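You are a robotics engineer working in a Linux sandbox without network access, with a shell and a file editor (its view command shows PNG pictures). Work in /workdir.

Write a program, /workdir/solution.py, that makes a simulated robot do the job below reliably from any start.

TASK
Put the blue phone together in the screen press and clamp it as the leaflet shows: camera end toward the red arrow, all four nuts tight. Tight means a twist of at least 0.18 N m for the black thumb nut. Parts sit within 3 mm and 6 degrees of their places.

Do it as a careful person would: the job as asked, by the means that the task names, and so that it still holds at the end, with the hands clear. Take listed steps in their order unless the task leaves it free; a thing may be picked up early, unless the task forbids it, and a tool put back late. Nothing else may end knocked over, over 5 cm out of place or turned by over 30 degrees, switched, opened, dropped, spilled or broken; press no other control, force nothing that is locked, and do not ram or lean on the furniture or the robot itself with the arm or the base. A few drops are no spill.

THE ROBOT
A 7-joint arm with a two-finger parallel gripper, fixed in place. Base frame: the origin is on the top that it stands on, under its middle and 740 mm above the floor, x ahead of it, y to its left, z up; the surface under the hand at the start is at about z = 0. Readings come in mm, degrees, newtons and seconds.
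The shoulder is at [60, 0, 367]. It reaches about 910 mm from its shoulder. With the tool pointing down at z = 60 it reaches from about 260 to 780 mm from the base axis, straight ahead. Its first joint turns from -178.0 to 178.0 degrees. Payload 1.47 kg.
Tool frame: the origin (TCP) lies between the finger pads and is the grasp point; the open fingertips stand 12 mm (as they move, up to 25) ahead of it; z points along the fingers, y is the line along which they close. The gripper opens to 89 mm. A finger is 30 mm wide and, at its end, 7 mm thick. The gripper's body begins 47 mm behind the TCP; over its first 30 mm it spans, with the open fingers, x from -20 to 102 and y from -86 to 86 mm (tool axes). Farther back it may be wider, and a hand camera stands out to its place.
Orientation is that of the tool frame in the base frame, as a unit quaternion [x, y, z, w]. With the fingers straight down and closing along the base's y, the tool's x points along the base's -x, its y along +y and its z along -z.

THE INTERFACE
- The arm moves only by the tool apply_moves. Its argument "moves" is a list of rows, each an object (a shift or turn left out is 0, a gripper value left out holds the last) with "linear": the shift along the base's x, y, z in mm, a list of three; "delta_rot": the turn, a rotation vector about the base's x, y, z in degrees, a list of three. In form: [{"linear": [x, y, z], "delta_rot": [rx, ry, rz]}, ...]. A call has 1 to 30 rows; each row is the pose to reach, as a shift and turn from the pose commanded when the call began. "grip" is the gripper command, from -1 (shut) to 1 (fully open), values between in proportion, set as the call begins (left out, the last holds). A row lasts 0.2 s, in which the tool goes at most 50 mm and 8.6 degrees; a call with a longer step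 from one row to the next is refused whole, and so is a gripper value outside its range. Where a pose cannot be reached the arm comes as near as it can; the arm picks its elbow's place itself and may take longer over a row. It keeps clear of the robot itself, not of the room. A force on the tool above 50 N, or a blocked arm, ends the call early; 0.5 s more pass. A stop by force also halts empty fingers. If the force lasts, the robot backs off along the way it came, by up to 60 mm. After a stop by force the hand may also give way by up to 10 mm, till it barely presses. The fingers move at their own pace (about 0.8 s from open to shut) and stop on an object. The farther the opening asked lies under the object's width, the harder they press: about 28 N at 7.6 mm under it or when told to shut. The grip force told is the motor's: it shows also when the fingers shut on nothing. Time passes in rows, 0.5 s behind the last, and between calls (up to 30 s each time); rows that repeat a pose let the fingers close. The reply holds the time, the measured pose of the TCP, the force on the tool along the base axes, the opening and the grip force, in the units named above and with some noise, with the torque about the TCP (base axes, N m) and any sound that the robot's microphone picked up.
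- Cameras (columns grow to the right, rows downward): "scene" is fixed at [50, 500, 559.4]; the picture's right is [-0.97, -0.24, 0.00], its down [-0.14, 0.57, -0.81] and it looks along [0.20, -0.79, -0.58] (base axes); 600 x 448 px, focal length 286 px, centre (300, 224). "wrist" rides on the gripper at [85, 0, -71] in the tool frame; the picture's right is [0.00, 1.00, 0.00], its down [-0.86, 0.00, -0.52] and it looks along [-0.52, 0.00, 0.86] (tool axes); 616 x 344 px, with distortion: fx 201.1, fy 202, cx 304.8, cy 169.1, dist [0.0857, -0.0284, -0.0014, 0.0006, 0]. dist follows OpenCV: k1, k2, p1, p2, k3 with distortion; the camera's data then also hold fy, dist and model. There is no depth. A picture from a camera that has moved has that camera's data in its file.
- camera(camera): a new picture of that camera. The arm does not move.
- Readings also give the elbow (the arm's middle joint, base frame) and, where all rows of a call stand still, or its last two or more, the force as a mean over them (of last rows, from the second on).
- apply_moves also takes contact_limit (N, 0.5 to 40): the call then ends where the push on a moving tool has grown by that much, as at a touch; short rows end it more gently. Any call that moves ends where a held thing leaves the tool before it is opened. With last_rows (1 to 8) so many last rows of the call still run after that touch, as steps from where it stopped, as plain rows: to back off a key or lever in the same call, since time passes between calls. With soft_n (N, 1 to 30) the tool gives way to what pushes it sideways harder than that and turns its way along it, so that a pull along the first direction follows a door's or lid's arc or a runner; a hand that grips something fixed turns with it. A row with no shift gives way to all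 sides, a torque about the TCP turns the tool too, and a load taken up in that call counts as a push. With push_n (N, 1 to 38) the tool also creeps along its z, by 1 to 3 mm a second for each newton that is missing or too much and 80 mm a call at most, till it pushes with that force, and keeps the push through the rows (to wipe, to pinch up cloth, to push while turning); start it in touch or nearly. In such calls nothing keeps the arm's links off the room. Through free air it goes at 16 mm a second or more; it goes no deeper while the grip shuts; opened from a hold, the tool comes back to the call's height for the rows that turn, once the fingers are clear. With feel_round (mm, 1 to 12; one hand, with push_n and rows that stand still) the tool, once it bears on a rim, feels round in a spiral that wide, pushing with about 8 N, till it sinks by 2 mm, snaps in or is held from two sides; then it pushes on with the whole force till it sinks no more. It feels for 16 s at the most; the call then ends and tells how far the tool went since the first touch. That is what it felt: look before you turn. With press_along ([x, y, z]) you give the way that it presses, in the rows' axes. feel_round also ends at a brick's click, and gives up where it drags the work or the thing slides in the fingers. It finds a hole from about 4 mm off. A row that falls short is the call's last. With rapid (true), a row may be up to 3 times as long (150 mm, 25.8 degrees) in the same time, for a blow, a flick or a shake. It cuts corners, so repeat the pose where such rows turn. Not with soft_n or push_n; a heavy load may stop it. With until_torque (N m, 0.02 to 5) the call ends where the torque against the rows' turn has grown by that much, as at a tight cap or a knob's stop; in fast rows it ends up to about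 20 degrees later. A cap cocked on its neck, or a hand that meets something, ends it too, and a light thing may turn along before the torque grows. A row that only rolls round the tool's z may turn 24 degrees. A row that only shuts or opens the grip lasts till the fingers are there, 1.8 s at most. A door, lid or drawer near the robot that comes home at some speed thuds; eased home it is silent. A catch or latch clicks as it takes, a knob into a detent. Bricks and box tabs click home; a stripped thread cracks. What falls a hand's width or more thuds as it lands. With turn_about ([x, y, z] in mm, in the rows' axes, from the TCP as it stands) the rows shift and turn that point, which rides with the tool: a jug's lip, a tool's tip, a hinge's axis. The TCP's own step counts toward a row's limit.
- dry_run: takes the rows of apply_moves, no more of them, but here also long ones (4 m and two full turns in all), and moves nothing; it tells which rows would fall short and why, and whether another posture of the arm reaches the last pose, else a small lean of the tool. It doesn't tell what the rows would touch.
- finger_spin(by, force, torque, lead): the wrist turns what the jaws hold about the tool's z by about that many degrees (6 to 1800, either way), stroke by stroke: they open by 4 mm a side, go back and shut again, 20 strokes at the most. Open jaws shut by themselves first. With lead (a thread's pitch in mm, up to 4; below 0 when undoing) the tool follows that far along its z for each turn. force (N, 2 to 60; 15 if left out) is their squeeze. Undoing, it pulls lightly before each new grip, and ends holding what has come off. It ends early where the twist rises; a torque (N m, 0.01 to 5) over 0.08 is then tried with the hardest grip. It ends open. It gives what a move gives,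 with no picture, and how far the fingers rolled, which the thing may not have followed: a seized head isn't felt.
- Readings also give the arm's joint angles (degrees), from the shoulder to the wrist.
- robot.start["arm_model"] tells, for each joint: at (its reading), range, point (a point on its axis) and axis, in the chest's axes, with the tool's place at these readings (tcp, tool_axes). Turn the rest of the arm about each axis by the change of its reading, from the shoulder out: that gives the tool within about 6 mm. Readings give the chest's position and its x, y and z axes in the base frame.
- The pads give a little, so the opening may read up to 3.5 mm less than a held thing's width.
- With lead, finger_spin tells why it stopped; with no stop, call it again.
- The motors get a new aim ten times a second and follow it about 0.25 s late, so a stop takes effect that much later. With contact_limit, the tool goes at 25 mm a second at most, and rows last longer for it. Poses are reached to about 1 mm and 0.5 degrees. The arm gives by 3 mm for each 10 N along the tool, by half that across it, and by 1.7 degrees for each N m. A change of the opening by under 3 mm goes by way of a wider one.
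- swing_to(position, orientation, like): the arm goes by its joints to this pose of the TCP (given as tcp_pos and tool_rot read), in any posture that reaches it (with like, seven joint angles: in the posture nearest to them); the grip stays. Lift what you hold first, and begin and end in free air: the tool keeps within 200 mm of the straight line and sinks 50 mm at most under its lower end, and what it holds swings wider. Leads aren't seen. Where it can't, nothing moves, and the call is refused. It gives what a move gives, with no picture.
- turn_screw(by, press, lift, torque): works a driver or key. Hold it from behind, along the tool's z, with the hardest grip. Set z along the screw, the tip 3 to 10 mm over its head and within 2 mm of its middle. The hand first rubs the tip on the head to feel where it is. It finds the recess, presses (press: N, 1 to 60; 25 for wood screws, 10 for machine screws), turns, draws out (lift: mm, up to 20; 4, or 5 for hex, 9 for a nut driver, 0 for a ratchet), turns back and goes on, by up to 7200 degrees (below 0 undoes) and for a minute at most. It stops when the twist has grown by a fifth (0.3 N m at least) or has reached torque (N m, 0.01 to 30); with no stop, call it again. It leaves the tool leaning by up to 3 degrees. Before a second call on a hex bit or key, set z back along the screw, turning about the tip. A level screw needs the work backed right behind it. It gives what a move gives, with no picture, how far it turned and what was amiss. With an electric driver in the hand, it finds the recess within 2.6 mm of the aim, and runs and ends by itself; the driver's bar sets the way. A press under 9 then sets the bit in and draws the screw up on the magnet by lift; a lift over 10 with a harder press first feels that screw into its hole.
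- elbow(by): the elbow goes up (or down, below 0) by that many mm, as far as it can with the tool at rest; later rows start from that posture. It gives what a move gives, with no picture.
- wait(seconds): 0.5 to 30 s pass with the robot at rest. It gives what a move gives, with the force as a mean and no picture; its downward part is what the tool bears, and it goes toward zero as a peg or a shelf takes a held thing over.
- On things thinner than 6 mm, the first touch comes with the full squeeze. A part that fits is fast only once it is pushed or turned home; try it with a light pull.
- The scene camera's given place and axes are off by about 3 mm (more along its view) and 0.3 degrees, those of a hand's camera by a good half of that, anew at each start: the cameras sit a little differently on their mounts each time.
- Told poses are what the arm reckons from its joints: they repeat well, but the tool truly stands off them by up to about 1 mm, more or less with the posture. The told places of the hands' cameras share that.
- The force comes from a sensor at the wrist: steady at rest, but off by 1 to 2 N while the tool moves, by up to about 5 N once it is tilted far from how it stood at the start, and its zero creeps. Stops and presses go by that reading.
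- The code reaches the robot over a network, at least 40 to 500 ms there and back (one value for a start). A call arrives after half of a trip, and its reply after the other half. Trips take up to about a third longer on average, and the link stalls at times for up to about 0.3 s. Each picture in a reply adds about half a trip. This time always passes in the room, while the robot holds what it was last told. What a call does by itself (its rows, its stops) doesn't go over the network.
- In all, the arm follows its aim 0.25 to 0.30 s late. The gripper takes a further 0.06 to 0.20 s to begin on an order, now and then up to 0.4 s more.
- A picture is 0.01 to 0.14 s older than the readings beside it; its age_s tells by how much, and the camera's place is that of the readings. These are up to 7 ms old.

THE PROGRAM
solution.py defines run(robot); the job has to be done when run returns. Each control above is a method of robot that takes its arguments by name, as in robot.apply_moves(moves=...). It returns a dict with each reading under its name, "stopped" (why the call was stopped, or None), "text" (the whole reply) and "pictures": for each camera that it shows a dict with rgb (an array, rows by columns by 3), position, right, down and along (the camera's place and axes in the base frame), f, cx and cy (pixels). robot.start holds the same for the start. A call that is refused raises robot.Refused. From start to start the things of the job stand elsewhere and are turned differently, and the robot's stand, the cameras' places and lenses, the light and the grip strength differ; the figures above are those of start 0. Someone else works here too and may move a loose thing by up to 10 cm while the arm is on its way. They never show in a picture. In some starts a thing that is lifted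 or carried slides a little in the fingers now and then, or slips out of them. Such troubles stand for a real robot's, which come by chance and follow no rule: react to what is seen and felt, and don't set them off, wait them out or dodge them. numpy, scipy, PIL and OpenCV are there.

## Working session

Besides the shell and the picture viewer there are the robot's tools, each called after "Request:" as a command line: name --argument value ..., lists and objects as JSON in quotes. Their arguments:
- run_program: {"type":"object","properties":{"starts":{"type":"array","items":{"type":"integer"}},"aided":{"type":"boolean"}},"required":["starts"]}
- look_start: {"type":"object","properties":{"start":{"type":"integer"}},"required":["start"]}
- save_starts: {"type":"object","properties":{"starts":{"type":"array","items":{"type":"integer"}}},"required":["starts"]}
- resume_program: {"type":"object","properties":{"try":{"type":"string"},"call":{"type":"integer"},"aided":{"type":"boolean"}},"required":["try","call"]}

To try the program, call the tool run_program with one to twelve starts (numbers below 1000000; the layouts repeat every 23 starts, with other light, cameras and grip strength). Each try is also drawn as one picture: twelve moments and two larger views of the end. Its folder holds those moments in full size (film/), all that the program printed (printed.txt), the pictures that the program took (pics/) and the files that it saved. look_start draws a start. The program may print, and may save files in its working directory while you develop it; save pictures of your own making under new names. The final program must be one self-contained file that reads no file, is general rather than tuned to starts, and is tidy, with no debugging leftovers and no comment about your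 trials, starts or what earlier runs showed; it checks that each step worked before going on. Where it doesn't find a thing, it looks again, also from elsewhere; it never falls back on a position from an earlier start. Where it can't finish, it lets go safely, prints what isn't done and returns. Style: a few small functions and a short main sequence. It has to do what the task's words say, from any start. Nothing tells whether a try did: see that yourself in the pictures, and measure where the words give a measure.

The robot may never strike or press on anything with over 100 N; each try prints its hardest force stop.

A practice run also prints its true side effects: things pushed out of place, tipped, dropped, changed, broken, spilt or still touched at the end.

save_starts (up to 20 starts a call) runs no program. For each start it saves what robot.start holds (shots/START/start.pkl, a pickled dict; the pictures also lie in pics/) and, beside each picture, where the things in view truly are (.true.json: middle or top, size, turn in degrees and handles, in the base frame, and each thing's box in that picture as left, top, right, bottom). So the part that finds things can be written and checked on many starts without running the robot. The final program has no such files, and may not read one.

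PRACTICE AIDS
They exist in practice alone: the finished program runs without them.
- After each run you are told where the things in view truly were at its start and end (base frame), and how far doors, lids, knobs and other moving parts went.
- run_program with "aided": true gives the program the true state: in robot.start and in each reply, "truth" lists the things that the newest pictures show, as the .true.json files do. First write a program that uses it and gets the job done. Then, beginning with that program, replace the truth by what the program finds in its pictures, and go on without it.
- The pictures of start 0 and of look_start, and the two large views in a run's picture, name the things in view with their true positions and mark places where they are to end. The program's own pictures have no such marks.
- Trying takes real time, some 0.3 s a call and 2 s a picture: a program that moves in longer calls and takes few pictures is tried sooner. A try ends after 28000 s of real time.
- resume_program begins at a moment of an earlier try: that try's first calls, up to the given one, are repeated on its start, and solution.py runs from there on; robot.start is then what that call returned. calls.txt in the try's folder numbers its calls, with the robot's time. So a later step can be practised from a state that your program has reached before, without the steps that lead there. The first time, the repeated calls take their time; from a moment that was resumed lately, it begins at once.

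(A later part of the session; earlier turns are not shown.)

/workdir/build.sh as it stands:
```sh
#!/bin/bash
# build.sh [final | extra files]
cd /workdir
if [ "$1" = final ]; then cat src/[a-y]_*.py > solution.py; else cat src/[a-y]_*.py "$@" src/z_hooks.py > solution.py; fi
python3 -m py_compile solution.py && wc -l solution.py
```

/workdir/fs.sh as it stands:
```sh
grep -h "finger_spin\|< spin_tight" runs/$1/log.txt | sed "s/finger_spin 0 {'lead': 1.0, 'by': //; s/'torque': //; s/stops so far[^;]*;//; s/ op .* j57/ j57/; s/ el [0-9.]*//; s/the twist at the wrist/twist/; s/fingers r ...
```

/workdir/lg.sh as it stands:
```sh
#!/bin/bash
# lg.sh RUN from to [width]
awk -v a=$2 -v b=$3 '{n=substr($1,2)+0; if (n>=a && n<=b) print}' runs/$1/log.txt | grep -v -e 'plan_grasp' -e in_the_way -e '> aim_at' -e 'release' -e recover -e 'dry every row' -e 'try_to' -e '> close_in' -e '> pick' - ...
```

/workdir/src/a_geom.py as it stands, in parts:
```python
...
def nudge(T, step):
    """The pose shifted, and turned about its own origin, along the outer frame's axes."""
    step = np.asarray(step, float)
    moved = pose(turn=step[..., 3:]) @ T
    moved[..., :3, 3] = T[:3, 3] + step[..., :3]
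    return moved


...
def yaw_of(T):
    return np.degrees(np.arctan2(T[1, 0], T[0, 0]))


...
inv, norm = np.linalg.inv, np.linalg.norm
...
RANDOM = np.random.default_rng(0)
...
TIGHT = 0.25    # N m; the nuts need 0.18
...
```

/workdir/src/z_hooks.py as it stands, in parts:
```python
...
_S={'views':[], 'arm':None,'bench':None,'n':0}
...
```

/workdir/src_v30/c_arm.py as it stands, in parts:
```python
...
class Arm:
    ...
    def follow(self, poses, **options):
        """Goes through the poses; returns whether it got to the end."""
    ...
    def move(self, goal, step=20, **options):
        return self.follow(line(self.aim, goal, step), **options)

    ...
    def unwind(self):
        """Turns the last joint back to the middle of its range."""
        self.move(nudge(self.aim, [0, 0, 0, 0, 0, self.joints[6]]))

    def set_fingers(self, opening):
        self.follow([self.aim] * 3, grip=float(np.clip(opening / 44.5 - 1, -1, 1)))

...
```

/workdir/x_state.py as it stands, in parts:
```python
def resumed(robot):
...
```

Request:
run_program --starts '[134,146,141,100,123,111,95,118]' --aided true

```text
start 134: the program ran to its end; ended at 2174 s after 775 calls; force stops 3, the hardest at 50 N; side effects: none; picture: runs/031_start134/film.png
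truly, at the start (base frame, mm): cream corner block middle [402.0, 293.0, 11.0], turned 14.0 degrees; cream corner block middle [296.0, 210.0, 11.0], turned -175.0 degrees; cream corner block middle [319.0, 155.0, 11.0], turned -125.0 degrees; cream corner block middle [153.0, -87.0, 11.0], turned -75.0 degrees; red press pad middle [284.0, 24.0, 4.0], turned 51.0 degrees; red press pad middle [209.0, 62.0, 4.0], turned 47.0 degrees; blue phone body middle [364.0, -270.0, 4.0], turned -36.0 degrees; small main board middle [645.0, -179.0, 11.0], turned -55.0 degrees; slim black battery middle [577.0, -145.0, 11.0], turned -46.0 degrees; white touch screen middle [561.0, -307.0, 10.0], turned 45.0 degrees; clear press plate middle [465.0, -12.0, 16.0], turned -49.0 degrees; yellow buffer middle [223.0, -81.0, 5.0], turned 34.0 degrees; yellow buffer middle [513.0, 67.0, 5.0], turned 69.0 degrees; black thumb nut middle [630.0, -66.0, 7.0], turned -31.0 degrees; black thumb nut middle [672.0, -113.0, 7.0], turned -170.0 degrees; black thumb nut middle [501.0, -219.0, 7.0], turned 169.0 degrees
truly, at the end (base frame, mm): cream corner block middle [408.0, -178.0, 23.0], turned -135.0 degrees; cream corner block middle [447.0, -139.0, 23.0], turned -45.0 degrees; cream corner block middle [325.0, -94.0, 23.0], turned 135.0 degrees; cream corner block middle [363.0, -55.0, 23.0], turned 45.0 degrees; red press pad middle [386.0, -117.0, 16.0], turned -45.0 degrees; red press pad middle [386.0, -116.0, 34.0], turned -45.0 degrees; blue phone body middle [386.0, -117.0, 24.0], turned -45.0 degrees; clear press plate middle [385.0, -117.0, 54.0], turned 135.0 degrees; black thumb nut middle [474.0, -149.0, 62.0], turned -72.0 degrees; black thumb nut middle [296.0,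 -84.0, 62.0], turned -75.0 degrees; black thumb nut middle [418.0, -206.0, 62.0], turned 115.0 degrees; black thumb nut middle [353.0, -28.0, 62.0], turned 18.0 degrees; press leaflet middle [629.0, 127.0, 133.0], turned -45.0 degrees; black dust cap middle [162.0, 163.0, 14.0], turned -45.0 degrees; black dust cap middle [131.0, 194.0, 14.0], turned -45.0 degrees; white cell spacer middle [60.0, 152.0, 6.0], turned -43.0 degrees
[435] the press pad has slid in the fingers
[771] a nut does not come tight
Stopped: a nut does not come tight. Not done: try a nut for tightness, try a nut for tightness, try a nut for tightness.
calls 775 pics 145 cpu 214 wall 2080

start 146: the program ran to its end; ended at 2074 s after 741 calls; force stops 3, the hardest at 50 N; side effects: none; picture: runs/031_start146/film.png
truly, at the start (base frame, mm): cream corner block middle [311.0, -119.0, 11.0], turned -48.0 degrees; cream corner block middle [391.0, 229.0, 11.0], turned -40.0 degrees; cream corner block middle [397.0, 320.0, 11.0], turned 28.0 degrees; cream corner block middle [425.0, 184.0, 11.0], turned 68.0 degrees; red press pad middle [298.0, 24.0, 4.0], turned 47.0 degrees; red press pad middle [228.0, 68.0, 4.0], turned 41.0 degrees; blue phone body middle [446.0, -304.0, 4.0], turned -61.0 degrees; small main board middle [614.0, -86.0, 12.0], turned -14.0 degrees; slim black battery middle [560.0, -177.0, 2.0], turned -64.0 degrees; white touch screen middle [634.0, -258.0, 9.0], turned 47.0 degrees; clear press plate middle [511.0, 51.0, 16.0], turned -36.0 degrees; yellow buffer middle [354.0, 195.0, 5.0], turned 20.0 degrees; yellow buffer middle [342.0, 259.0, 5.0], turned 28.0 degrees; yellow buffer middle [260.0, 199.0, 5.0], turned 23.0 degrees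; yellow buffer middle [352.0, 105.0, 5.0], turned 45.0 degrees; black thumb nut middle [683.0, -60.0, 7.0], turned -30.0 degrees
truly, at the end (base frame, mm): cream corner block middle [398.0, -20.0, 23.0], turned 44.0 degrees; cream corner block middle [443.0, -143.0, 23.0], turned -135.0 degrees; cream corner block middle [482.0, -104.0, 23.0], turned -45.0 degrees; cream corner block middle [359.0, -59.0, 23.0], turned 135.0 degrees; red press pad middle [421.0, -82.0, 16.0], turned -45.0 degrees; red press pad middle [421.0, -82.0, 34.0], turned -45.0 degrees; blue phone body middle [420.0, -81.0, 24.0], turned -45.0 degrees; clear press plate middle [420.0, -82.0, 54.0], turned -45.0 degrees; black thumb nut middle [332.0, -49.0, 62.0], turned -70.0 degrees; black thumb nut middle [510.0, -114.0, 62.0], turned 173.0 degrees; black thumb nut middle [388.0, 8.0, 62.0], turned 1.0 degrees; black thumb nut middle [453.0, -170.0, 62.0], turned -163.0 degrees; press leaflet middle [664.0, 162.0, 133.0], turned -45.0 degrees; white cell spacer middle [95.0, 187.0, 6.0], turned -43.0 degrees
[736] a nut does not come tight
Stopped: a nut does not come tight. Not done: try a nut for tightness, try a nut for tightness, try a nut for tightness.
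calls 741 pics 140 cpu 213 wall 2029

start 141: the program ran to its end; ended at 1984 s after 1075 calls; force stops 1, the hardest at 59 N; side effects: none; picture: runs/031_start141/film.png
truly, at the start (base frame, mm): cream corner block middle [160.0, 465.0, 11.0], turned -14.0 degrees; cream corner block middle [379.0, 465.0, 11.0], turned 105.0 degrees; cream corner block middle [524.0, 401.0, 11.0], turned -3.0 degrees; cream corner block middle [375.0, 392.0, 11.0], turned 73.0 degrees; red press pad middle [242.0, 308.0, 4.0], turned -14.0 degrees; red press pad middle [263.0, 399.0, 4.0], turned 2.0 degrees; blue phone body middle [285.0, -185.0, 4.0], turned 178.0 degrees; small main board middle [372.0, -97.0, 12.0], turned -85.0 degrees; slim black battery middle [392.0, 6.0, 10.0], turned -97.0 degrees; white touch screen middle [231.0, -102.0, 10.0], turned 3.0 degrees; clear press plate middle [389.0, 178.0, 16.0], turned -98.0 degrees; yellow buffer middle [73.0, 448.0, 5.0], turned 87.0 degrees; yellow buffer middle [353.0, 325.0, 5.0], turned -3.0 degrees; yellow buffer middle [439.0, 405.0, 5.0], turned -12.0 degrees; yellow buffer middle [120.0, 252.0, 5.0], turned -170.0 degrees; black thumb nut middle [434.0, -66.0, 7.0], turned 144.0 degrees
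truly, at the end (base frame, mm): cream corner block middle [268.0, 204.0, 23.0], turned -1.0 degrees; cream corner block middle [268.0, 86.0, 23.0], turned -90.0 degrees; cream corner block middle [212.0, 86.0, 23.0], turned 180.0 degrees; cream corner block middle [212.0, 204.0, 23.0], turned 90.0 degrees; red press pad middle [240.0, 145.0, 34.0], turned 90.0 degrees; red press pad middle [240.0, 146.0, 16.0], turned 90.0 degrees; blue phone body middle [239.0, 145.0, 24.0], turned -90.0 degrees; white touch screen middle [241.0, 145.0, 29.0], turned -90.0 degrees; clear press plate middle [241.0, 145.0, 54.0], turned -90.0 degrees; yellow buffer middle [199.0, 231.0, 51.0], turned 147.0 degrees; yellow buffer middle [396.0, 232.0, 5.0], turned 25.0 degrees; yellow buffer middle [280.0, 59.0, 51.0], turned 3.0 degrees; yellow buffer middle [120.0, 252.0, 5.0], turned -170.0 degrees; black thumb nut middle [292.0, 5.0, 7.0], turned 92.0 degrees; press leaflet middle [577.0, 132.0, 133.0], turned -89.0 degrees; black dust cap middle [280.0, 501.0, 14.0], turned -90.0 degrees
[133] the corner block has moved
[195] the corner block is gone
[253] the corner block slipped out of the fingers
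[447] something is in the way of the hand
[475] the touch screen slipped out of the fingers
[514] the touch screen slipped out of the fingers
[540] the fingers missed the touch screen
[564] the touch screen does not get to its place as it is held
[590] the touch screen slipped out of the fingers
it=6)):
                                                           ~~~~~~~~~~^^^^^^^^^^^^^^^^^^^^^^^^^
  File "solution.py", line 846, in follow
    self.note(self.robot.apply_moves(moves=self.rows(part), **options), part)
              ~~~~~~~~~~~~~~~~~~~~~~^^^^^^^^^^^^^^^^^^^^^^^^^^^^^^^^^^
  File "solution.py", line 1823, in f
    if _S['n']-_S.get('fill',_S['n'])>330: raise RuntimeError('dev cap')
                                           ^^^^^^^^^^^^^^^^^^^^^^^^^^^^^
RuntimeError: dev cap

calls 1075 pics 190 cpu 430 wall 2040

start 100: the program ran to its end; ended at 2212 s after 768 calls; force stops 0; side effects: none; picture: runs/031_start100/film.png
truly, at the start (base frame, mm): cream corner block middle [311.0, -119.0, 11.0], turned -48.0 degrees; cream corner block middle [391.0, 229.0, 11.0], turned -40.0 degrees; cream corner block middle [397.0, 320.0, 11.0], turned 28.0 degrees; cream corner block middle [425.0, 184.0, 11.0], turned 68.0 degrees; red press pad middle [298.0, 24.0, 4.0], turned 47.0 degrees; red press pad middle [228.0, 68.0, 4.0], turned 41.0 degrees; blue phone body middle [446.0, -304.0, 4.0], turned -61.0 degrees; small main board middle [614.0, -86.0, 12.0], turned -14.0 degrees; slim black battery middle [560.0, -177.0, 2.0], turned -64.0 degrees; white touch screen middle [634.0, -258.0, 9.0], turned 47.0 degrees; clear press plate middle [511.0, 51.0, 16.0], turned -36.0 degrees; yellow buffer middle [354.0, 195.0, 5.0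], turned 20.0 degrees; yellow buffer middle [342.0, 259.0, 5.0], turned 28.0 degrees; yellow buffer middle [352.0, 105.0, 5.0], turned 45.0 degrees; black thumb nut middle [683.0, -60.0, 7.0], turned -30.0 degrees; black thumb nut middle [360.0, -170.0, 7.0], turned -146.0 degrees
truly, at the end (base frame, mm): cream corner block middle [399.0, -20.0, 23.0], turned 45.0 degrees; cream corner block middle [360.0, -59.0, 23.0], turned 135.0 degrees; cream corner block middle [482.0, -104.0, 23.0], turned -45.0 degrees; cream corner block middle [443.0, -143.0, 23.0], turned -46.0 degrees; red press pad middle [420.0, -82.0, 16.0], turned -45.0 degrees; red press pad middle [421.0, -82.0, 34.0], turned -45.0 degrees; blue phone body middle [421.0, -82.0, 24.0], turned -45.0 degrees; clear press plate middle [421.0, -81.0, 54.0], turned -45.0 degrees; black thumb nut middle [510.0, -114.0, 62.0], turned -73.0 degrees; black thumb nut middle [332.0, -49.0, 62.0], turned 173.0 degrees; black thumb nut middle [388.0, 8.0, 62.0], turned 12.0 degrees; black thumb nut middle [453.0, -170.0, 62.0], turned 0.0 degrees; black dust cap middle [197.0, 199.0, 14.0], turned -45.0 degrees; press leaflet middle [664.0, 164.0, 133.0], turned -45.0 degrees; white cell spacer middle [95.0, 187.0, 6.0], turned -43.0 degrees
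[165] the corner block slipped out of the fingers
The phone is assembled and clamped.
calls 768 pics 151 cpu 234 wall 2153

start 123: the program ran to its end; ended at 1996 s after 796 calls; force stops 0; side effects: none; picture: runs/031_start123/film.png
truly, at the start (base frame, mm): cream corner block middle [311.0, -119.0, 11.0], turned -48.0 degrees; cream corner block middle [391.0, 229.0, 11.0], turned -40.0 degrees; cream corner block middle [397.0, 320.0, 11.0], turned 28.0 degrees; cream corner block middle [425.0, 184.0, 11.0], turned 68.0 degrees; red press pad middle [298.0, 24.0, 4.0], turned 47.0 degrees; red press pad middle [228.0, 68.0, 4.0], turned 41.0 degrees; blue phone body middle [446.0, -304.0, 4.0], turned -61.0 degrees; small main board middle [614.0, -86.0, 12.0], turned -14.0 degrees; slim black battery middle [560.0, -177.0, 2.0], turned -64.0 degrees; white touch screen middle [634.0, -258.0, 9.0], turned 47.0 degrees; clear press plate middle [511.0, 51.0, 16.0], turned -36.0 degrees; yellow buffer middle [354.0, 195.0, 5.0], turned 20.0 degrees; yellow buffer middle [342.0, 259.0, 5.0], turned 28.0 degrees; yellow buffer middle [260.0, 199.0, 5.0], turned 23.0 degrees; yellow buffer middle [352.0, 105.0, 5.0], turned 45.0 degrees; black thumb nut middle [683.0, -60.0, 7.0], turned -30.0 degrees
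truly, at the end (base frame, mm): cream corner block middle [482.0, -104.0, 23.0], turned -45.0 degrees; cream corner block middle [443.0, -143.0, 23.0], turned -135.0 degrees; cream corner block middle [398.0, -20.0, 23.0], turned 45.0 degrees; cream corner block middle [359.0, -59.0, 23.0], turned 135.0 degrees; red press pad middle [420.0, -81.0, 16.0], turned -45.0 degrees; red press pad middle [421.0, -82.0, 34.0], turned -45.0 degrees; blue phone body middle [421.0, -82.0, 24.0], turned -45.0 degrees; clear press plate middle [421.0, -82.0, 54.0], turned -45.0 degrees; black thumb nut middle [332.0, -49.0, 62.0], turned 72.0 degrees; black thumb nut middle [510.0, -114.0, 62.0], turned 174.0 degrees; black thumb nut middle [388.0, 8.0, 62.0], turned 2.0 degrees; black thumb nut middle [453.0, -170.0, 62.0], turned -177.0 degrees; black dust cap middle [197.0, 199.0, 14.0], turned -45.0 degrees; press leaflet middle [664.0, 164.0, 133.0], turned -45.0 degrees; black dust cap middle [166.0, 230.0, 14.0], turned -45.0 degrees; white cell spacer middle [95.0, 187.0, 6.0], turned -43.0 degrees
[135] the corner block has moved
[215] the corner block is gone
[694] the fingers missed the thumb nut
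The phone is assembled and clamped.
calls 796 pics 156 cpu 243 wall 1950

start 111: the program ran to its end; ended at 2229 s after 893 calls; force stops 4, the hardest at 53 N; side effects: none; picture: runs/031_start111/film.png
truly, at the start (base frame, mm): cream corner block middle [402.0, 293.0, 11.0], turned 14.0 degrees; cream corner block middle [296.0, 210.0, 11.0], turned -175.0 degrees; cream corner block middle [319.0, 155.0, 11.0], turned -125.0 degrees; cream corner block middle [153.0, -87.0, 11.0], turned -75.0 degrees; red press pad middle [284.0, 24.0, 4.0], turned 51.0 degrees; red press pad middle [209.0, 62.0, 4.0], turned 47.0 degrees; blue phone body middle [364.0, -270.0, 4.0], turned -36.0 degrees; small main board middle [645.0, -179.0, 11.0], turned -55.0 degrees; slim black battery middle [577.0, -145.0, 11.0], turned -46.0 degrees; white touch screen middle [561.0, -307.0, 10.0], turned 45.0 degrees; clear press plate middle [465.0, -12.0, 16.0], turned -49.0 degrees; yellow buffer middle [223.0, -81.0, 5.0], turned 34.0 degrees; yellow buffer middle [513.0, 67.0, 5.0], turned 69.0 degrees; yellow buffer middle [263.0, 289.0, 5.0], turned 133.0 degrees; black thumb nut middle [630.0, -66.0, 7.0], turned -31.0 degrees; black thumb nut middle [672.0, -113.0, 7.0], turned -170.0 degrees
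truly, at the end (base frame, mm): cream corner block middle [407.0, -177.0, 23.0], turned -134.0 degrees; cream corner block middle [447.0, -139.0, 23.0], turned -45.0 degrees; cream corner block middle [324.0, -94.0, 23.0], turned 135.0 degrees; cream corner block middle [363.0, -55.0, 23.0], turned 45.0 degrees; red press pad middle [385.0, -117.0, 16.0], turned -45.0 degrees; red press pad middle [384.0, -116.0, 34.0], turned -45.0 degrees; blue phone body middle [385.0, -117.0, 24.0], turned -45.0 degrees; white touch screen middle [385.0, -116.0, 29.0], turned -45.0 degrees; clear press plate middle [384.0, -117.0, 54.0], turned 135.0 degrees; black thumb nut middle [474.0, -149.0, 62.0], turned -64.0 degrees; black thumb nut middle [353.0, -28.0, 62.0], turned 175.0 degrees; black thumb nut middle [296.0, -84.0, 62.0], turned -75.0 degrees; black thumb nut middle [418.0, -206.0, 62.0], turned -20.0 degrees; black dust cap middle [162.0, 163.0, 14.0], turned -45.0 degrees; press leaflet middle [628.0, 126.0, 133.0], turned -45.0 degrees; black dust cap middle [131.0, 194.0, 14.0], turned -45.0 degrees
[201] the corner block has slid in the fingers
[459] the press pad has slid in the fingers
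[484] the press pad slipped out of the fingers
[527] the press pad may have toppled
[888] a nut does not come tight
Stopped: a nut does not come tight. Not done: try a nut for tightness, try a nut for tightness, try a nut for tightness.
calls 893 pics 164 cpu 239 wall 2233

start 95: the program ran to its end; ended at 1742 s after 914 calls; force stops 0; side effects: press buffer2 is still touched; picture: runs/031_start95/film.png
truly, at the start (base frame, mm): cream corner block middle [160.0, 465.0, 11.0], turned -14.0 degrees; cream corner block middle [379.0, 465.0, 11.0], turned 105.0 degrees; cream corner block middle [524.0, 401.0, 11.0], turned -3.0 degrees; cream corner block middle [375.0, 392.0, 11.0], turned 73.0 degrees; red press pad middle [242.0, 308.0, 4.0], turned -14.0 degrees; red press pad middle [263.0, 399.0, 4.0], turned 2.0 degrees; blue phone body middle [285.0, -185.0, 4.0], turned 178.0 degrees; small main board middle [372.0, -97.0, 12.0], turned -85.0 degrees; slim black battery middle [392.0, 6.0, 10.0], turned -97.0 degrees; white touch screen middle [231.0, -102.0, 10.0], turned 3.0 degrees; clear press plate middle [389.0, 178.0, 16.0], turned -98.0 degrees; yellow buffer middle [73.0, 448.0, 5.0], turned 87.0 degrees; yellow buffer middle [353.0, 325.0, 5.0], turned -3.0 degrees; yellow buffer middle [439.0, 405.0, 5.0], turned -12.0 degrees; yellow buffer middle [120.0, 252.0, 5.0], turned -170.0 degrees; black thumb nut middle [434.0, -66.0, 7.0], turned 144.0 degrees
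truly, at the end (base frame, mm): cream corner block middle [268.0, 86.0, 23.0], turned -90.0 degrees; cream corner block middle [212.0, 204.0, 23.0], turned 90.0 degrees; cream corner block middle [268.0, 204.0, 23.0], turned 0.0 degrees; cream corner block middle [212.0, 86.0, 23.0], turned 180.0 degrees; red press pad middle [240.0, 145.0, 16.0], turned -90.0 degrees; red press pad middle [240.0, 145.0, 34.0], turned 90.0 degrees; blue phone body middle [241.0, 145.0, 24.0], turned -90.0 degrees; white touch screen middle [240.0, 146.0, 29.0], turned -90.0 degrees; clear press plate middle [240.0, 146.0, 54.0], turned -90.0 degrees; yellow buffer middle [200.0, 232.0, 51.0], turned 147.0 degrees; yellow buffer middle [366.0, 323.0, 5.0], turned -22.0 degrees; yellow buffer middle [280.0, 59.0, 51.0], turned 4.0 degrees; yellow buffer middle [120.0, 252.0, 5.0], turned -170.0 degrees; black thumb nut middle [507.0, -149.0, 7.0], turned -160.0 degrees; black thumb nut middle [292.0, 5.0, 7.0], turned 92.0 degrees; black dust cap middle [280.0, 501.0, 14.0], turned -90.0 degrees
[269] something is in the way of the hand
[391] the touch screen does not get to its place as it is held
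[425] the fingers missed the touch screen
[441] the fingers missed the touch screen
[463] the touch screen slipped out of the fingers
w(line(self.aim, goal, step), **options)
           ~~~~~~~~~~~^^^^^^^^^^^^^^^^^^^^^^^^^^^^^^^^^^^^^^^
  File "solution.py", line 846, in follow
    self.note(self.robot.apply_moves(moves=self.rows(part), **options), part)
              ~~~~~~~~~~~~~~~~~~~~~~^^^^^^^^^^^^^^^^^^^^^^^^^^^^^^^^^^
  File "solution.py", line 1823, in f
    if _S['n']-_S.get('fill',_S['n'])>330: raise RuntimeError('dev cap')
                                           ^^^^^^^^^^^^^^^^^^^^^^^^^^^^^
RuntimeError: dev cap

calls 914 pics 153 cpu 397 wall 1790

start 118: the program ran to its end; ended at 2204 s after 1077 calls; force stops 0; side effects: press buffer2 is still touched; picture: runs/031_start118/film.png
truly, at the start (base frame, mm): cream corner block middle [160.0, 465.0, 11.0], turned -14.0 degrees; cream corner block middle [379.0, 465.0, 11.0], turned 105.0 degrees; cream corner block middle [524.0, 401.0, 11.0], turned -3.0 degrees; cream corner block middle [375.0, 392.0, 11.0], turned 73.0 degrees; red press pad middle [242.0, 308.0, 4.0], turned -14.0 degrees; red press pad middle [263.0, 399.0, 4.0], turned 2.0 degrees; blue phone body middle [285.0, -185.0, 4.0], turned 178.0 degrees; small main board middle [372.0, -97.0, 12.0], turned -85.0 degrees; slim black battery middle [392.0, 6.0, 10.0], turned -97.0 degrees; white touch screen middle [231.0, -102.0, 10.0], turned 3.0 degrees; clear press plate middle [389.0, 178.0, 16.0], turned -98.0 degrees; yellow buffer middle [73.0, 448.0, 5.0], turned 87.0 degrees; yellow buffer middle [353.0, 325.0, 5.0], turned -3.0 degrees; yellow buffer middle [439.0, 405.0, 5.0], turned -12.0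 degrees; black thumb nut middle [434.0, -66.0, 7.0], turned 144.0 degrees; black thumb nut middle [507.0, -149.0, 7.0], turned -160.0 degrees
truly, at the end (base frame, mm): cream corner block middle [267.0, 86.0, 23.0], turned -90.0 degrees; cream corner block middle [212.0, 204.0, 23.0], turned 90.0 degrees; cream corner block middle [212.0, 86.0, 23.0], turned -180.0 degrees; cream corner block middle [267.0, 204.0, 23.0], turned 0.0 degrees; red press pad middle [239.0, 145.0, 16.0], turned -90.0 degrees; red press pad middle [240.0, 145.0, 34.0], turned 90.0 degrees; blue phone body middle [240.0, 145.0, 24.0], turned -90.0 degrees; white touch screen middle [240.0, 145.0, 29.0], turned -90.0 degrees; clear press plate middle [240.0, 145.0, 54.0], turned -90.0 degrees; yellow buffer middle [280.0, 60.0, 51.0], turned 101.0 degrees; yellow buffer middle [219.0, 411.0, 18.0], turned 51.0 degrees; black thumb nut middle [434.0, -66.0, 7.0], turned 144.0 degrees; black thumb nut middle [292.0, 5.0, 7.0], turned 92.0 degrees; black dust cap middle [280.0, 501.0, 14.0], turned -90.0 degrees; black dust cap middle [280.0, 545.0, 14.0], turned -90.0 degrees; white cell spacer middle [200.0, 565.0, 6.0], turned -88.0 degrees
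[193] the corner block slipped out of the fingers
[321] the press pad slipped out of the fingers
[488] the touch screen does not get to its place as it is held
[523] the touch screen slipped out of the fingers
[559] the touch screen may have toppled
oute) and (unlike(arm.aim, goal) < 1 or arm.follow(way_in, contact_limit=6)):
       ~~~~~~~~~~^^^^^^^
  File "solution.py", line 846, in follow
    self.note(self.robot.apply_moves(moves=self.rows(part), **options), part)
              ~~~~~~~~~~~~~~~~~~~~~~^^^^^^^^^^^^^^^^^^^^^^^^^^^^^^^^^^
  File "solution.py", line 1823, in f
    if _S['n']-_S.get('fill',_S['n'])>330: raise RuntimeError('dev cap')
                                           ^^^^^^^^^^^^^^^^^^^^^^^^^^^^^
RuntimeError: dev cap

calls 1077 pics 181 cpu 414 wall 2044
```

```bash
cd /workdir; ./lg.sh 030_start136 765 778 260;  ./lg.sh 030_start136 790 825 200 | grep -v "mv \|look"
```

```text
[765] mv 12 {'cl': 4} 1846.2 [616.9,-31.1,27.8] F [0.0,-0.3,0.4] op 37.7 0.0 j57 16 26 
[766] mv 3 {'grip': -0.64} 1847.9 [617.0,-31.1,28.0] F [0.4,-0.2,0.8] op 25.9 22.1 j57 16 26 
[767] mv 3 {'cl': 12} 1849.3 [616.4,-30.3,42.1] F [0.3,-0.1,0.2] op 25.9 22.3 j57 15 26 
[767] < pick None nut(616.6,-30.5,14.1 y-40.2 t0.1)s0.85
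[769] mv 11 {} 1852.5 [422.7,-27.2,98.7] F [0.3,-0.5,0.4] op 25.9 22.5 j57 4 -7 
[770] look (505.6,-27.1,166.9 y-90.1 t148.9)
[770] hold (0.2,0.0,28.0 y0.0 t180.0) change [-0.1 0.1 0. 0. 0. -0. ]
[770] < aim_at_seat (423.3,-28.0,83.4 y0.0 t180.0)
[771] mv 1 {'cl': 6} 1853.8 [423.1,-26.7,96.4] F [0.2,-0.4,0.3] op 25.9 22.1 j57 4 -7 
[772] mv 8 {'cl': 4} 1855.5 [423.0,-28.1,89.5] F [1.2,-1.7,-2.0] op 25.9 22.5 j57 5 -7  row 5: touch
[772] > spin_tight 
[773] finger_spin 0 {'lead': 1.0,'by': 1800,'torque': 0.07} 1876.9 [421.8,-26.8,89.2] F [0.4,0.0,0.2] op 0.0 19.5 j57 10 18  fingers rolled: 210.0; strokes: 2; stopped: the grip shut on nothing
[774] mv 3 {'grip': -0.15} 1878.8 [421.8,-26.8,89.2] F [0.1,0.0,0.3] op 37.9 0.0 j57 10 18 
[775] mv 3 {} 1880.2 [421.5,-27.2,89.0] F [0.4,-0.3,0.2] op 37.9 0.0 j57 8 1 
[776] mv 3 {} 1881.5 [421.6,-26.5,123.6] F [0.2,-0.2,0.2] op 37.9 0.1 j57 2 6 
[776] < spin_tight False
[777] look (502.4,-43.0,192.4 y-101.8 t149.3)
[802] > find_attitude thumb nut [383. 12.9 12. ] [ ] [press(456.2,-117.3,0.0 y-45.0 t0.0)s0.00 stand(0.0,0.0,0.0 y0.0 t0.0)s0.00 leaflets(296.9,584.8,0.0 y-45.1 t0.0)s0.00 prop(244.8,532.9,130.3 y-44.
[802] < find_attitude nut(383.1,11.9,0.5 y-149.6 t4.2)s0.71
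[802] < search_near None
[805] elbow 0 {'by': 200} 1922.6 [364.1,68.8,58.7] F [0.4,-0.4,0.3] op 88.3 0.0 j57 -46 131 
[806] < inspect [ nut(383.2,11.0,0.0 y-149.6 t0.0)s0.76] nut(383.2,11.0,0.0 y-149.6 t0.0)s0.76
[806] > leaflet_shift nut(383.2,11.0,0.0 y-149.6 t0.0)s0.76 prop(621.3,156.9,130.0 y-46.4 t60.4)s0.00 
[806] < leaflet_shift 0.00 nut(383.2,11.0,0.0 y-149.6 t0.0)s0.76 prop(621.3,156.9,130.0 y-46.4 t60.4)s0.00
[812] < close_in {hand=(383.3,11.1,27.9 y120.4 t180.0) width=26 opening=38 direct=True cost=0.00} nut(383.3,11.1,0.0 y-149.6 t0.0)s0.76
[815] < pick None nut(382.8,11.4,13.8 y-149.8 t0.3)s0.76
[819] hold (0.2,0.0,27.5 y-90.0 t180.0) change [ 0.2 0.1 0.1 0. 0. -0. ]
[819] < aim_at_seat (423.3,-28.1,82.9 y0.0 t180.0)
[821] > spin_tight 
[822] finger_spin 0 {'lead': 1.0,'by': 1800,'torque': 0.07} 2018.0 [423.9,-28.4,86.4] F [0.2,-0.3,0.1] op 38.9 0.0 j57 43 175  fingers rolled: 1110.0; strokes: 7
[824] finger_spin 0 {'lead': 1.0,'by': 1800,'torque': 0.07} 2094.8 [424.1,-28.4,83.9] F [0.6,-0.1,0.3] op 38.9 0.1 j57 23 97  fingers rolled: 1019.0; strokes: 8; stopped: the twist at the wrist rose t
```

```bash
cd /workdir && ./lg.sh 031_start134 738 762 230; grep -m1 "passed its limit" runs/031_start134/log.txt | cut -c1-600; echo; ./lg.sh 031_start146 712 722 230; bash fs.sh 031_start134 | cut -c1-150 | head -14
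```

```text
[738] mv 3 {'grip': -0.15} 2054.5 [474.3,-148.9,118.0] F [0.3,0.0,0.6] op 37.7 0.1 j57 17 4 
[740] mv 8 {} 2057.2 [296.6,-83.5,118.1] F [0.2,0.1,0.5] op 37.7 0.1 j57 -20 9 
[741] mv 9 {'cl': 4} 2059.8 [296.0,-83.5,83.2] F [0.2,-0.4,0.7] op 37.7 0.2 j57 0 -3 
[741] > spin_tight 
[742] finger_spin 0 {'lead': 1.0,'by': 1800,'torque': 0.07} 2063.6 [297.0,-84.2,81.7] F [-2.8,0.4,10.1] op 25.6 24.3 j57 3 4  stopped: the force on the tool passed its limit at 50 N (the readings are
[743] mv 3 {'grip': -0.15} 2065.8 [297.0,-84.3,81.6] F [0.0,0.2,0.5] op 37.7 0.1 j57 3 4 
[744] mv 1 {} 2066.8 [297.0,-84.1,81.6] F [0.1,0.2,0.6] op 37.7 0.0 j57 3 0 
[745] mv 3 {} 2068.1 [296.4,-83.8,117.2] F [0.2,-0.4,0.6] op 37.7 0.0 j57 -29 21 
[745] < spin_tight False
[745] < tighten False
[745] > tighten  
[746] mv 3 {'grip': -0.15} 2069.5 [296.6,-83.8,117.1] F [0.1,-0.2,0.6] op 37.7 0.1 j57 -29 21 
[748] mv 4 {} 2071.4 [296.5,-84.2,117.9] F [0.1,0.1,0.3] op 37.7 0.0 j57 -28 13 
[749] mv 9 {'cl': 4} 2074.0 [296.5,-83.8,83.6] F [0.1,0.0,0.6] op 37.7 0.0 j57 3 -6 
[749] > spin_tight 
[750] finger_spin 0 {'lead': 1.0,'by': 1800,'torque': 0.07} 2085.8 [295.1,-83.8,87.2] F [0.2,0.1,0.8] op 38.8 0.1 j57 -12 2  fingers rolled: 0.0; strokes: 2; stopped: the twist at the wrist rose to th
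[751] mv 1 {} 2086.7 [295.1,-83.9,87.2] F [0.1,0.0,0.6] op 38.8 0.1 j57 -11 0 
[752] finger_spin 0 {'lead': 1.0,'by': 70,'torque': 0.25} 2099.0 [295.0,-83.3,85.4] F [-3.1,0.1,11.5] op 25.6 24.8 j57 -6 26  fingers rolled: 29.0; strokes: 4; stopped: the arm has no room for the stro
[753] mv 3 {'grip': -0.15} 2101.6 [295.0,-83.3,85.3] F [0.3,-0.2,0.5] op 37.7 0.2 j57 -6 27 
[754] mv 4 {} 2103.2 [295.2,-83.2,86.1] F [0.1,-0.5,0.7] op 37.7 0.2 j57 -5 -1 
[755] finger_spin 0 {'lead': 1.0,'by': 70,'torque': 0.25} 2115.8 [297.6,-84.9,82.2] F [3.5,-1.2,-2.9] op 26.0 24.8 j57 13 0  fingers rolled: 10.0; strokes: 4; stopped: the arm has no room for the stro
[756] mv 3 {'grip': -0.15} 2117.6 [297.6,-84.9,82.2] F [0.5,-0.1,0.7] op 37.9 0.0 j57 13 0 
[757] mv 1 {} 2118.6 [297.6,-84.9,82.2] F [0.2,0.0,0.7] op 37.9 0.0 j57 13 0 
[758] finger_spin 0 {'lead': 1.0,'by': 70,'torque': 0.25} 2121.2 [297.6,-84.8,81.3] F [2.5,0.5,0.0] op 26.0 24.9 j57 16 -1  stopped: the force on the tool passed its limit at 50 N (the readings are
[759] mv 3 {'grip': -0.15} 2122.8 [297.7,-84.8,81.2] F [0.3,-0.1,0.4] op 37.7 0.1 j57 16 -1 
[760] mv 1 {} 2123.8 [297.6,-84.9,81.1] F [0.3,-0.1,0.6] op 37.7 0.1 j57 17 0 
[761] mv 3 {} 2125.5 [297.2,-84.9,115.9] F [0.3,-0.2,0.8] op 37.7 0.1 j57 -32 32 
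[761] < spin_tight False
[761] < tighten False
[761] > tighten  
[762] mv 3 {'grip': -0.15} 2126.9 [297.1,-84.9,115.7] F [0.3,-0.1,0.6] op 37.7 0.1 j57 -31 32 
[742]     finger_spin 0 {'lead': 1.0, 'by': 1800, 'torque': 0.07} 2063.6 [297.0, -84.2, 81.7] F [-2.8, 0.4, 10.1] op 25.6 24.3 j57 3 4 el 659.0  stops so far: 1, the hardest at 50 N; stopped: the force on the tool passed its limit at 50 N (the readings are

[712] mv 1 {} 1998.8 [330.6,-48.3,83.1] F [-0.1,0.0,0.7] op 38.9 0.0 j57 13 0 
[713] finger_spin 0 {'lead': 1.0,'by': 70,'torque': 0.25} 2003.7 [331.3,-47.7,81.5] F [0.0,1.3,-2.3] op 25.7 27.9 j57 20 42  stopped: the force on the tool passed its limit at 50 N (the readings are
[714] mv 3 {'grip': -0.15} 2005.3 [331.3,-47.6,81.4] F [0.0,0.0,0.6] op 37.5 0.1 j57 20 42 
[715] mv 7 {} 2007.5 [331.2,-48.1,81.8] F [0.0,0.1,0.7] op 37.5 0.1 j57 16 2 
[716] mv 3 {} 2008.9 [330.4,-48.0,116.9] F [-0.3,0.5,0.6] op 37.5 0.1 j57 -17 26 
[716] < spin_tight False
[716] < tighten False
[716] > tighten  
[717] mv 3 {'grip': -0.15} 2010.5 [330.8,-48.0,116.9] F [0.0,0.0,0.5] op 37.5 0.0 j57 -17 25 
[719] mv 5 {} 2012.8 [331.8,-48.3,118.4] F [-0.1,0.2,0.6] op 37.5 0.1 j57 -17 16 
[720] mv 9 {'cl': 4} 2015.4 [331.2,-48.6,83.9] F [0.2,0.2,0.8] op 37.5 0.1 j57 16 -6 
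[720] > spin_tight 
[721] finger_spin 0 {'lead': 1.0,'by': 1800,'torque': 0.07} 2027.1 [331.2,-48.4,84.9] F [-0.1,0.2,0.6] op 38.9 0.1 j57 14 -4  fingers rolled: 0.0; strokes: 2; stopped: the twist at the wrist rose to th
[722] mv 1 {} 2028.1 [331.2,-48.2,84.9] F [0.1,0.1,0.8] op 38.9 0.2 j57 15 0 
[616] 1800,0.07} 1244.2 [474.7,-149.1,86.9] F [-0.1,0.0,0.3] j57 44 164 1100.0; strokes: 7
[618] 1800,0.07} 1320.7 [474.8,-149.6,84.5] F [-0.3,0.0,0.6] j57 32 100 1018.0; strokes: 8; stopped: twist rose to the torque asked for
[620] 70,0.25} 1338.6 [475.7,-149.9,84.3] F [0.0,0.1,0.4] j57 13 24 27.0; strokes: 2; stopped: twist rose to the torque asked for
[622] < spin_tight True cpu 0.1
[649] 1800,0.07} 1452.1 [296.3,-84.4,86.6] F [-0.2,-0.1,0.4] j57 2 152 1060.0; strokes: 7
[651] 1800,0.07} 1521.2 [296.8,-84.2,83.0] F [-0.2,-0.1,0.5] j57 0 153 1050.0; strokes: 7
[653] 1800,0.07} 1540.4 [296.6,-84.2,83.2] F [-0.2,0.0,0.3] j57 1 -20 30.0; strokes: 2; stopped: twist rose to the torque asked for
[655] 70,0.25} 1555.4 [296.6,-84.3,83.0] F [-0.2,-0.2,0.5] j57 0 7 31.0; strokes: 2; stopped: twist rose to the torque asked for
[657] < spin_tight True cpu 0.1
[682] 1800,0.07} 1666.0 [417.7,-205.2,86.1] F [-0.1,-0.3,0.4] j57 44 168 1100.0; strokes: 7
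[684] 1800,0.07} 1742.7 [418.1,-206.1,82.8] F [0.0,-0.1,0.5] j57 36 105 1018.0; strokes: 8; stopped: twist rose to the torque asked for
[686] 70,0.25} 1759.3 [418.2,-205.6,82.4] F [0.0,-0.1,0.5] j57 19 35 10.0; strokes: 2; stopped: twist rose to the torque asked for
[688] < spin_tight True cpu 0.1
[714] 1800,0.07} 1876.0 [353.5,-27.6,86.9] F [0.2,-0.3,0.3] j57 72 171 707.0; strokes: 9
```

```bash
cd /workdir && python3 mkres.py 031_start134 654 && cat > x_t.py <<'EOF'

def run(robot):
    arm,bench=resumed(robot);arm.load=None
    def truth():
        r=robot.camera(camera='wrist');return [(t['yaw'],t['foot_top_z']) for t in r['truth'] if 'nut' in t['name'] and norm(np.array(t.get('centre',t.get('middle')))[:2]-arm.hand[:2,3])<10]
    print(truth())
    for step in (2,2,2,1):
        arm.set_fingers(16);r=_S['reply'];print('grip',r['wrist_force'],r['moment'],r['finger_force'],r['opening']);y=yaw_of(arm.hand)
        arm.follow(nudge(arm.aim, np.outer(np.arange(1, 31), [0, 0, 0, 0, 0, -step])), until_torque=TIGHT)
        r=_S['reply'];print('turn %.1f'%(y-yaw_of(arm.hand)),r['wrist_force'],r['moment'],r['stopped'],r['text'].split('chest axes')[1][60:])
        arm.set_fingers(38);arm.unwind();print(truth(),arm.hand[:3,3])
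EOF
./build.sh x_state.py x_t.py
```

```text
view 646 thumb nut
1908 solution.py
```

Request:
resume_program --try "031_start134" --call 654 --aided true

```text
start 134: the program ran to its end; ended at 1581 s after 21 calls; force stops 0; side effects: none; picture: runs/032_start134/film.png
truly, at the start (base frame, mm): cream corner block middle [402.0, 293.0, 11.0], turned 14.0 degrees; cream corner block middle [296.0, 210.0, 11.0], turned -175.0 degrees; cream corner block middle [319.0, 155.0, 11.0], turned -125.0 degrees; cream corner block middle [153.0, -87.0, 11.0], turned -75.0 degrees; red press pad middle [284.0, 24.0, 4.0], turned 51.0 degrees; red press pad middle [209.0, 62.0, 4.0], turned 47.0 degrees; blue phone body middle [364.0, -270.0, 4.0], turned -36.0 degrees; small main board middle [645.0, -179.0, 11.0], turned -55.0 degrees; slim black battery middle [577.0, -145.0, 11.0], turned -46.0 degrees; white touch screen middle [561.0, -307.0, 10.0], turned 45.0 degrees; clear press plate middle [465.0, -12.0, 16.0], turned -49.0 degrees; yellow buffer middle [223.0, -81.0, 5.0], turned 34.0 degrees; yellow buffer middle [513.0, 67.0, 5.0], turned 69.0 degrees; black thumb nut middle [630.0, -66.0, 7.0], turned -31.0 degrees; black thumb nut middle [672.0, -113.0, 7.0], turned -170.0 degrees; black thumb nut middle [501.0, -219.0, 7.0], turned 169.0 degrees
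truly, at the end (base frame, mm): cream corner block middle [408.0, -178.0, 23.0], turned -135.0 degrees; cream corner block middle [447.0, -139.0, 23.0], turned -45.0 degrees; cream corner block middle [325.0, -94.0, 23.0], turned 135.0 degrees; cream corner block middle [363.0, -55.0, 23.0], turned 45.0 degrees; red press pad middle [386.0, -117.0, 16.0], turned -45.0 degrees; red press pad middle [386.0, -116.0, 34.0], turned -45.0 degrees; blue phone body middle [386.0, -117.0, 24.0], turned -45.0 degrees; clear press plate middle [385.0, -117.0, 54.0], turned 135.0 degrees; yellow buffer middle [353.0, -28.0, 51.0], turned 153.0 degrees; yellow buffer middle [297.0, -84.0, 51.0], turned 99.0 degrees; yellow buffer middle [417.0, -206.0, 51.0], turned 117.0 degrees; black thumb nut middle [474.0, -149.0, 62.0], turned -67.0 degrees; black thumb nut middle [296.0, -84.0, 62.0], turned -73.0 degrees; black thumb nut middle [501.0, -219.0, 7.0], turned 169.0 degrees; black thumb nut middle [663.0, -270.0, 7.0], turned 160.0 degrees; black dust cap middle [162.0, 163.0, 14.0], turned -45.0 degrees
[(-42.0, [55.0, 69.0])]
grip [-1.8, -1.3, 4.7] [0.07, 0.03, -0.06] 21.8 26.0
turn 41.2 [-0.9, 0.0, 2.0] [0.0, 0.02, -0.14] stopped in row 22: the torque grew by the amount asked; the commanded pose is now the measured one d in row 22: the torque grew by the amount asked; the commanded pose is now the measured one
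[(-70.0, [55.0, 69.0])] [296.7 -84.6  83. ]
grip [-0.3, 1.5, 2.9] [0.12, -0.06, -0.1] 22.5 26.0
turn 1.0 [1.0, 0.4, 0.5] [-0.06, -0.06, -0.06] stopped in row 2: the torque grew by the amount asked; the commanded pose is now the measured one d in row 2: the torque grew by the amount asked; the commanded pose is now the measured one
[(-70.0, [55.0, 69.0])] [297.  -84.4  82.9]
grip [-2.2, -1.1, 3.9] [-0.01, 0.07, 0.03] 21.9 26.0
turn 1.1 [0.2, -0.1, 0.6] [-0.06, -0.03, -0.11] stopped in row 3: the torque grew by the amount asked; the commanded pose is now the measured one d in row 3: the torque grew by the amount asked; the commanded pose is now the measured one
[(-70.0, [55.0, 69.0])] [297.2 -84.5  82.8]
grip [0.3, 1.3, 1.3] [0.09, -0.13, -0.06] 22.4 26.0
turn 29.5 [0.3, 0.1, 0.3] [-0.03, -0.04, 0.25] None 
[(-73.0, [55.0, 69.0])] [296.8 -84.   82.5]
calls 675 pics 0 cpu 1 wall 1014
```

```bash
cd /workdir; ./lg.sh 031_start95 583 660 200 | grep -v "look\|leaflet_shift\|elbow" | head -60
```

```text
[583] < misfit 0.10 buffer(200.0,231.2,46.2 y59.7 t0.0)s0.77
[585] mv 7 {} 1086.0 [395.6,272.7,74.3] F [0.7,-0.2,0.1] op 88.9 0.0 j57 57 -140 stops so far: 1
[587] < inspect [ buffer(353.6,323.7,0.0 y0.0 t0.0)s0.86] buffer(353.6,323.7,0.0 y0.0 t0.0)s0.86
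[587] > push_level buffer(353.6,323.7,0.0 y0.0 t0.0)s0.86 
[587] < push_level False buffer(353.6,323.7,0.0 y0.0 t0.0)s0.86
[588] mv 3 {'grip': -0.33} 1094.6 [394.8,272.2,74.1] F [0.7,-0.4,0.4] op 29.7 0.0 j57 51 -136 stops so far: 1
[590] mv 23 {} 1100.0 [353.0,323.0,76.3] F [0.4,0.0,0.1] op 29.7 0.1 j57 54 9 stops so far: 1
[591] mv 1 {'cl': 6} 1101.3 [352.5,323.4,61.5] F [0.6,0.3,0.6] op 29.7 0.1 j57 57 7 stops so far: 1
[593] < close_in {hand=(353.6,323.8,26.5 y0.0 t180.0) width=18 opening=30 direct=False cost=5.00} buffer(353.6,323.8,0.0 y0.0 t0.0)s0.86
[594] mv 12 {'cl': 4} 1107.5 [353.2,323.6,26.7] F [0.3,-0.1,0.1] op 29.7 0.0 j57 25 29 stops so far: 1
[595] mv 2 {} 1108.6 [353.2,323.7,26.8] F [0.9,0.3,0.1] op 29.7 0.0 j57 25 29 stops so far: 1
[596] mv 2 {} 1109.7 [353.2,323.8,26.9] F [0.3,0.3,0.3] op 29.7 0.2 j57 25 29 stops so far: 1
[597] mv 2 {} 1110.7 [353.2,323.9,26.9] F [0.3,0.2,0.0] op 29.7 0.2 j57 25 29 stops so far: 1
[598] mv 2 {} 1111.8 [353.2,323.8,26.9] F [0.4,0.2,0.2] op 29.7 0.0 j57 25 29 stops so far: 1
[599] mv 2 {} 1112.8 [354.1,323.5,25.6] F [0.4,-0.1,-0.1] op 29.7 0.0 j57 25 29 stops so far: 1
[600] mv 2 {} 1113.9 [354.1,323.7,27.1] F [0.7,0.2,0.3] op 29.7 0.1 j57 25 29 stops so far: 1
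[601] mv 3 {'grip': -0.82} 1115.6 [354.0,323.6,25.7] F [0.6,0.1,0.2] op 18.0 26.3 j57 25 29 stops so far: 1
[602] mv 3 {'cl': 12} 1116.8 [353.7,323.6,40.3] F [0.4,0.2,-0.1] op 18.0 26.5 j57 23 30 stops so far: 1
[602] < pick None buffer(353.5,323.5,14.6 y0.2 t0.4)s0.86
[602] > put_aside 
[604] mv 7 {} 1119.4 [327.0,327.1,48.4] F [0.6,0.2,0.1] op 18.0 27.2 j57 18 19 stops so far: 1
[605] mv 11 {'cl': 3} 1122.4 [326.9,326.9,25.6] F [0.7,-0.1,0.9] op 18.0 26.5 j57 19 18 stops so far: 1; row 11: touch
[606] mv 3 {'grip': -0.33} 1123.9 [326.9,327.0,25.5] F [0.6,-0.1,0.3] op 29.9 0.0 j57 19 18 stops so far: 1
[607] mv 3 {} 1125.3 [326.5,326.4,60.8] F [0.1,0.1,0.2] op 29.9 0.1 j57 16 20 stops so far: 1
[609] mv 6 {} 1130.6 [266.7,302.8,74.3] F [0.6,0.2,0.2] op 29.9 0.0 j57 7 34 stops so far: 1
[611] < inspect [ buffer(327.0,327.3,0.0 y17.9 t0.0)s0.90] buffer(327.0,327.3,0.0 y17.9 t0.0)s0.90
[611] > push_level buffer(327.0,327.3,0.0 y17.9 t0.0)s0.90 
[611] < push_level False buffer(327.0,327.3,0.0 y17.9 t0.0)s0.90
[612] mv 3 {'grip': -0.33} 1139.9 [266.6,302.3,74.1] F [0.4,0.1,0.3] op 29.9 0.1 j57 7 34 stops so far: 1
[614] mv 6 {} 1142.0 [326.8,326.7,76.2] F [1.1,0.2,0.3] op 29.9 0.0 j57 13 23 stops so far: 1
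[615] mv 1 {'cl': 6} 1143.2 [327.0,327.1,61.8] F [0.5,0.2,0.0] op 29.9 0.1 j57 14 22 stops so far: 1
[616] < close_in {hand=(326.9,327.3,26.5 y17.9 t180.0) width=18 opening=30 direct=False cost=5.00} buffer(326.9,327.3,0.0 y17.9 t0.0)s0.90
[617] mv 11 {'cl': 4} 1147.8 [326.8,326.6,26.7] F [0.6,0.1,0.6] op 29.9 0.1 j57 16 20 stops so far: 1
[618] mv 2 {} 1148.8 [326.9,326.8,26.6] F [0.5,0.0,0.4] op 29.9 0.0 j57 16 20 stops so far: 1
[619] mv 3 {'grip': -0.82} 1150.5 [326.9,326.8,26.5] F [0.7,0.3,0.2] op 18.0 25.5 j57 16 20 stops so far: 1
[620] mv 3 {'cl': 12} 1151.7 [326.7,327.1,40.3] F [0.4,0.1,0.2] op 18.0 25.1 j57 15 21 stops so far: 1
[620] < pick None buffer(326.8,327.1,13.8 y17.9 t0.1)s0.90
[620] > put_aside 
[622] mv 5 {} 1153.7 [330.0,330.3,48.6] F [0.3,0.1,0.1] op 18.0 25.1 j57 17 29 stops so far: 1
[623] mv 11 {'cl': 3} 1156.6 [330.6,330.7,26.7] F [0.4,-0.2,0.5] op 18.0 24.9 j57 18 28 stops so far: 1; row 11: touch
[624] mv 3 {'grip': -0.33} 1158.3 [330.7,330.6,26.6] F [0.1,0.1,-0.1] op 29.9 0.1 j57 18 28 stops so far: 1
[625] mv 3 {} 1159.5 [330.2,330.5,61.6] F [0.4,0.0,0.1] op 29.9 0.0 j57 16 30 stops so far: 1
[627] mv 7 {} 1165.1 [271.1,308.4,76.1] F [0.5,0.4,0.4] op 29.9 0.1 j57 3 38 stops so far: 1
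[629] < inspect [ buffer(330.5,331.5,0.0 y8.1 t0.0)s0.88] buffer(330.5,331.5,0.0 y8.1 t0.0)s0.88
[629] > push_level buffer(330.5,331.5,0.0 y8.1 t0.0)s0.88 
[629] < push_level False buffer(330.5,331.5,0.0 y8.1 t0.0)s0.88
[630] mv 3 {'grip': -0.33} 1174.5 [271.2,308.4,75.9] F [0.4,0.1,0.2] op 29.9 0.0 j57 3 38 stops so far: 1
[632] mv 7 {} 1176.7 [330.1,331.7,76.8] F [0.2,0.1,0.1] op 29.9 0.0 j57 13 33 stops so far: 1
[633] mv 1 {'cl': 6} 1178.0 [330.7,331.2,61.3] F [0.7,0.4,0.2] op 29.9 0.0 j57 14 32 stops so far: 1
[634] < close_in {hand=(330.7,331.4,26.5 y8.1 t180.0) width=18 opening=30 direct=False cost=5.00} buffer(330.7,331.4,0.0 y8.1 t0.0)s0.88
[635] mv 12 {'cl': 4} 1182.7 [330.8,330.4,26.5] F [0.4,0.2,0.3] op 29.9 0.0 j57 16 30 stops so far: 1
[636] mv 2 {} 1183.8 [330.9,330.6,26.6] F [0.2,0.3,0.0] op 29.9 0.0 j57 16 30 stops so far: 1
[637] mv 3 {'grip': -0.82} 1185.5 [331.0,330.6,26.6] F [0.3,0.2,0.5] op 18.0 24.8 j57 16 30 stops so far: 1
[638] mv 3 {'cl': 12} 1186.7 [330.3,330.3,39.9] F [0.5,0.5,0.3] op 18.0 24.8 j57 15 31 stops so far: 1
[638] < pick None buffer(330.2,330.4,13.3 y8.0 t0.3)s0.88
[638] > put_aside 
[640] mv 5 {} 1188.8 [310.9,306.5,48.3] F [0.3,0.2,0.3] op 18.0 24.5 j57 15 30 stops so far: 1
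[641] mv 11 {'cl': 3} 1191.7 [311.2,306.8,26.7] F [0.2,0.3,1.3] op 18.0 24.8 j57 16 29 stops so far: 1; row 11: touch
[642] mv 3 {'grip': -0.33} 1193.2 [310.8,306.1,26.6] F [0.2,0.1,0.5] op 29.9 0.1 j57 16 28 stops so far: 1
[643] mv 3 {} 1194.5 [310.2,305.4,61.5] F [0.4,0.4,0.2] op 29.9 0.0 j57 13 31 stops so far: 1
```

```bash
cd /workdir && cat > x_t.py <<'EOF'

def run(robot):
    arm,bench=resumed(robot);arm.load=None
    def truth():
        r=robot.camera(camera='wrist');return [(t['yaw']) for t in r['truth'] if 'nut' in t['name'] and norm(np.array(t.get('centre',t.get('middle')))[:2]-arm.hand[:2,3])<10]
    arm.set_fingers(38);print('idle',_S['reply']['moment'],truth())
    arm.set_fingers(0);r=_S['reply'];print('grip',r['moment'],r['finger_force'],r['opening']);out=[]
    for k in range(45):
        arm.follow([nudge(arm.aim,[0,0,0,0,0,-2])]);out.append('%d'%(100*_S['reply']['moment'][2]))
        if k%5==4: out.append(str(truth()))
    print(' '.join(out))
    arm.set_fingers(38);arm.unwind()
    for op,tq in ((0,.25),(0,.25),(0,.3),(0,.35),(0,.4),(0,.5),(20.5,.25),(20.5,.3),(20.5,.35)):
        arm.move(nudge(arm.aim,[0,0,0,0,0,RANDOM.uniform(-12,12)]))
        arm.set_fingers(op);r=_S['reply'];a=(r['moment'][2],r['finger_force']);y=yaw_of(arm.hand)
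        arm.follow(nudge(arm.aim, np.outer(np.arange(1, 31), [0, 0, 0, 0, 0, -2])), until_torque=tq)
        r=_S['reply'];b=(round(y-yaw_of(arm.hand)),r['wrist_force'],r['moment'][2],(r['stopped'] or '')[:30])
        arm.set_fingers(38);arm.unwind();print(op,tq,a,b,truth())
EOF
./build.sh x_state.py x_t.py; for r in runs/03[01]*; do grep -h "op 28\.[01] " $r/log.txt | head -3 | sed 's/.*op 28.. //;s/ j57.*//' | tr '\n' ' '; echo -n "| "; done
```

```text
1915 solution.py
26.9 26.8 26.9 | 22.4 23.2 22.8 | 25.5 25.7 26.1 | 22.5 22.4 22.4 | 27.7 26.9 26.7 | | 25.6 25.6 25.7 | 26.5 26.1 26.5 | 27.3 26.9 27.3 | 27.9 28.0 28.0 | 26.3 26.7 26.3 | 26.0 26.8 26.4 | 22.4 22.5 22.5 | | 26.1 26.4 26.2 | | 
```

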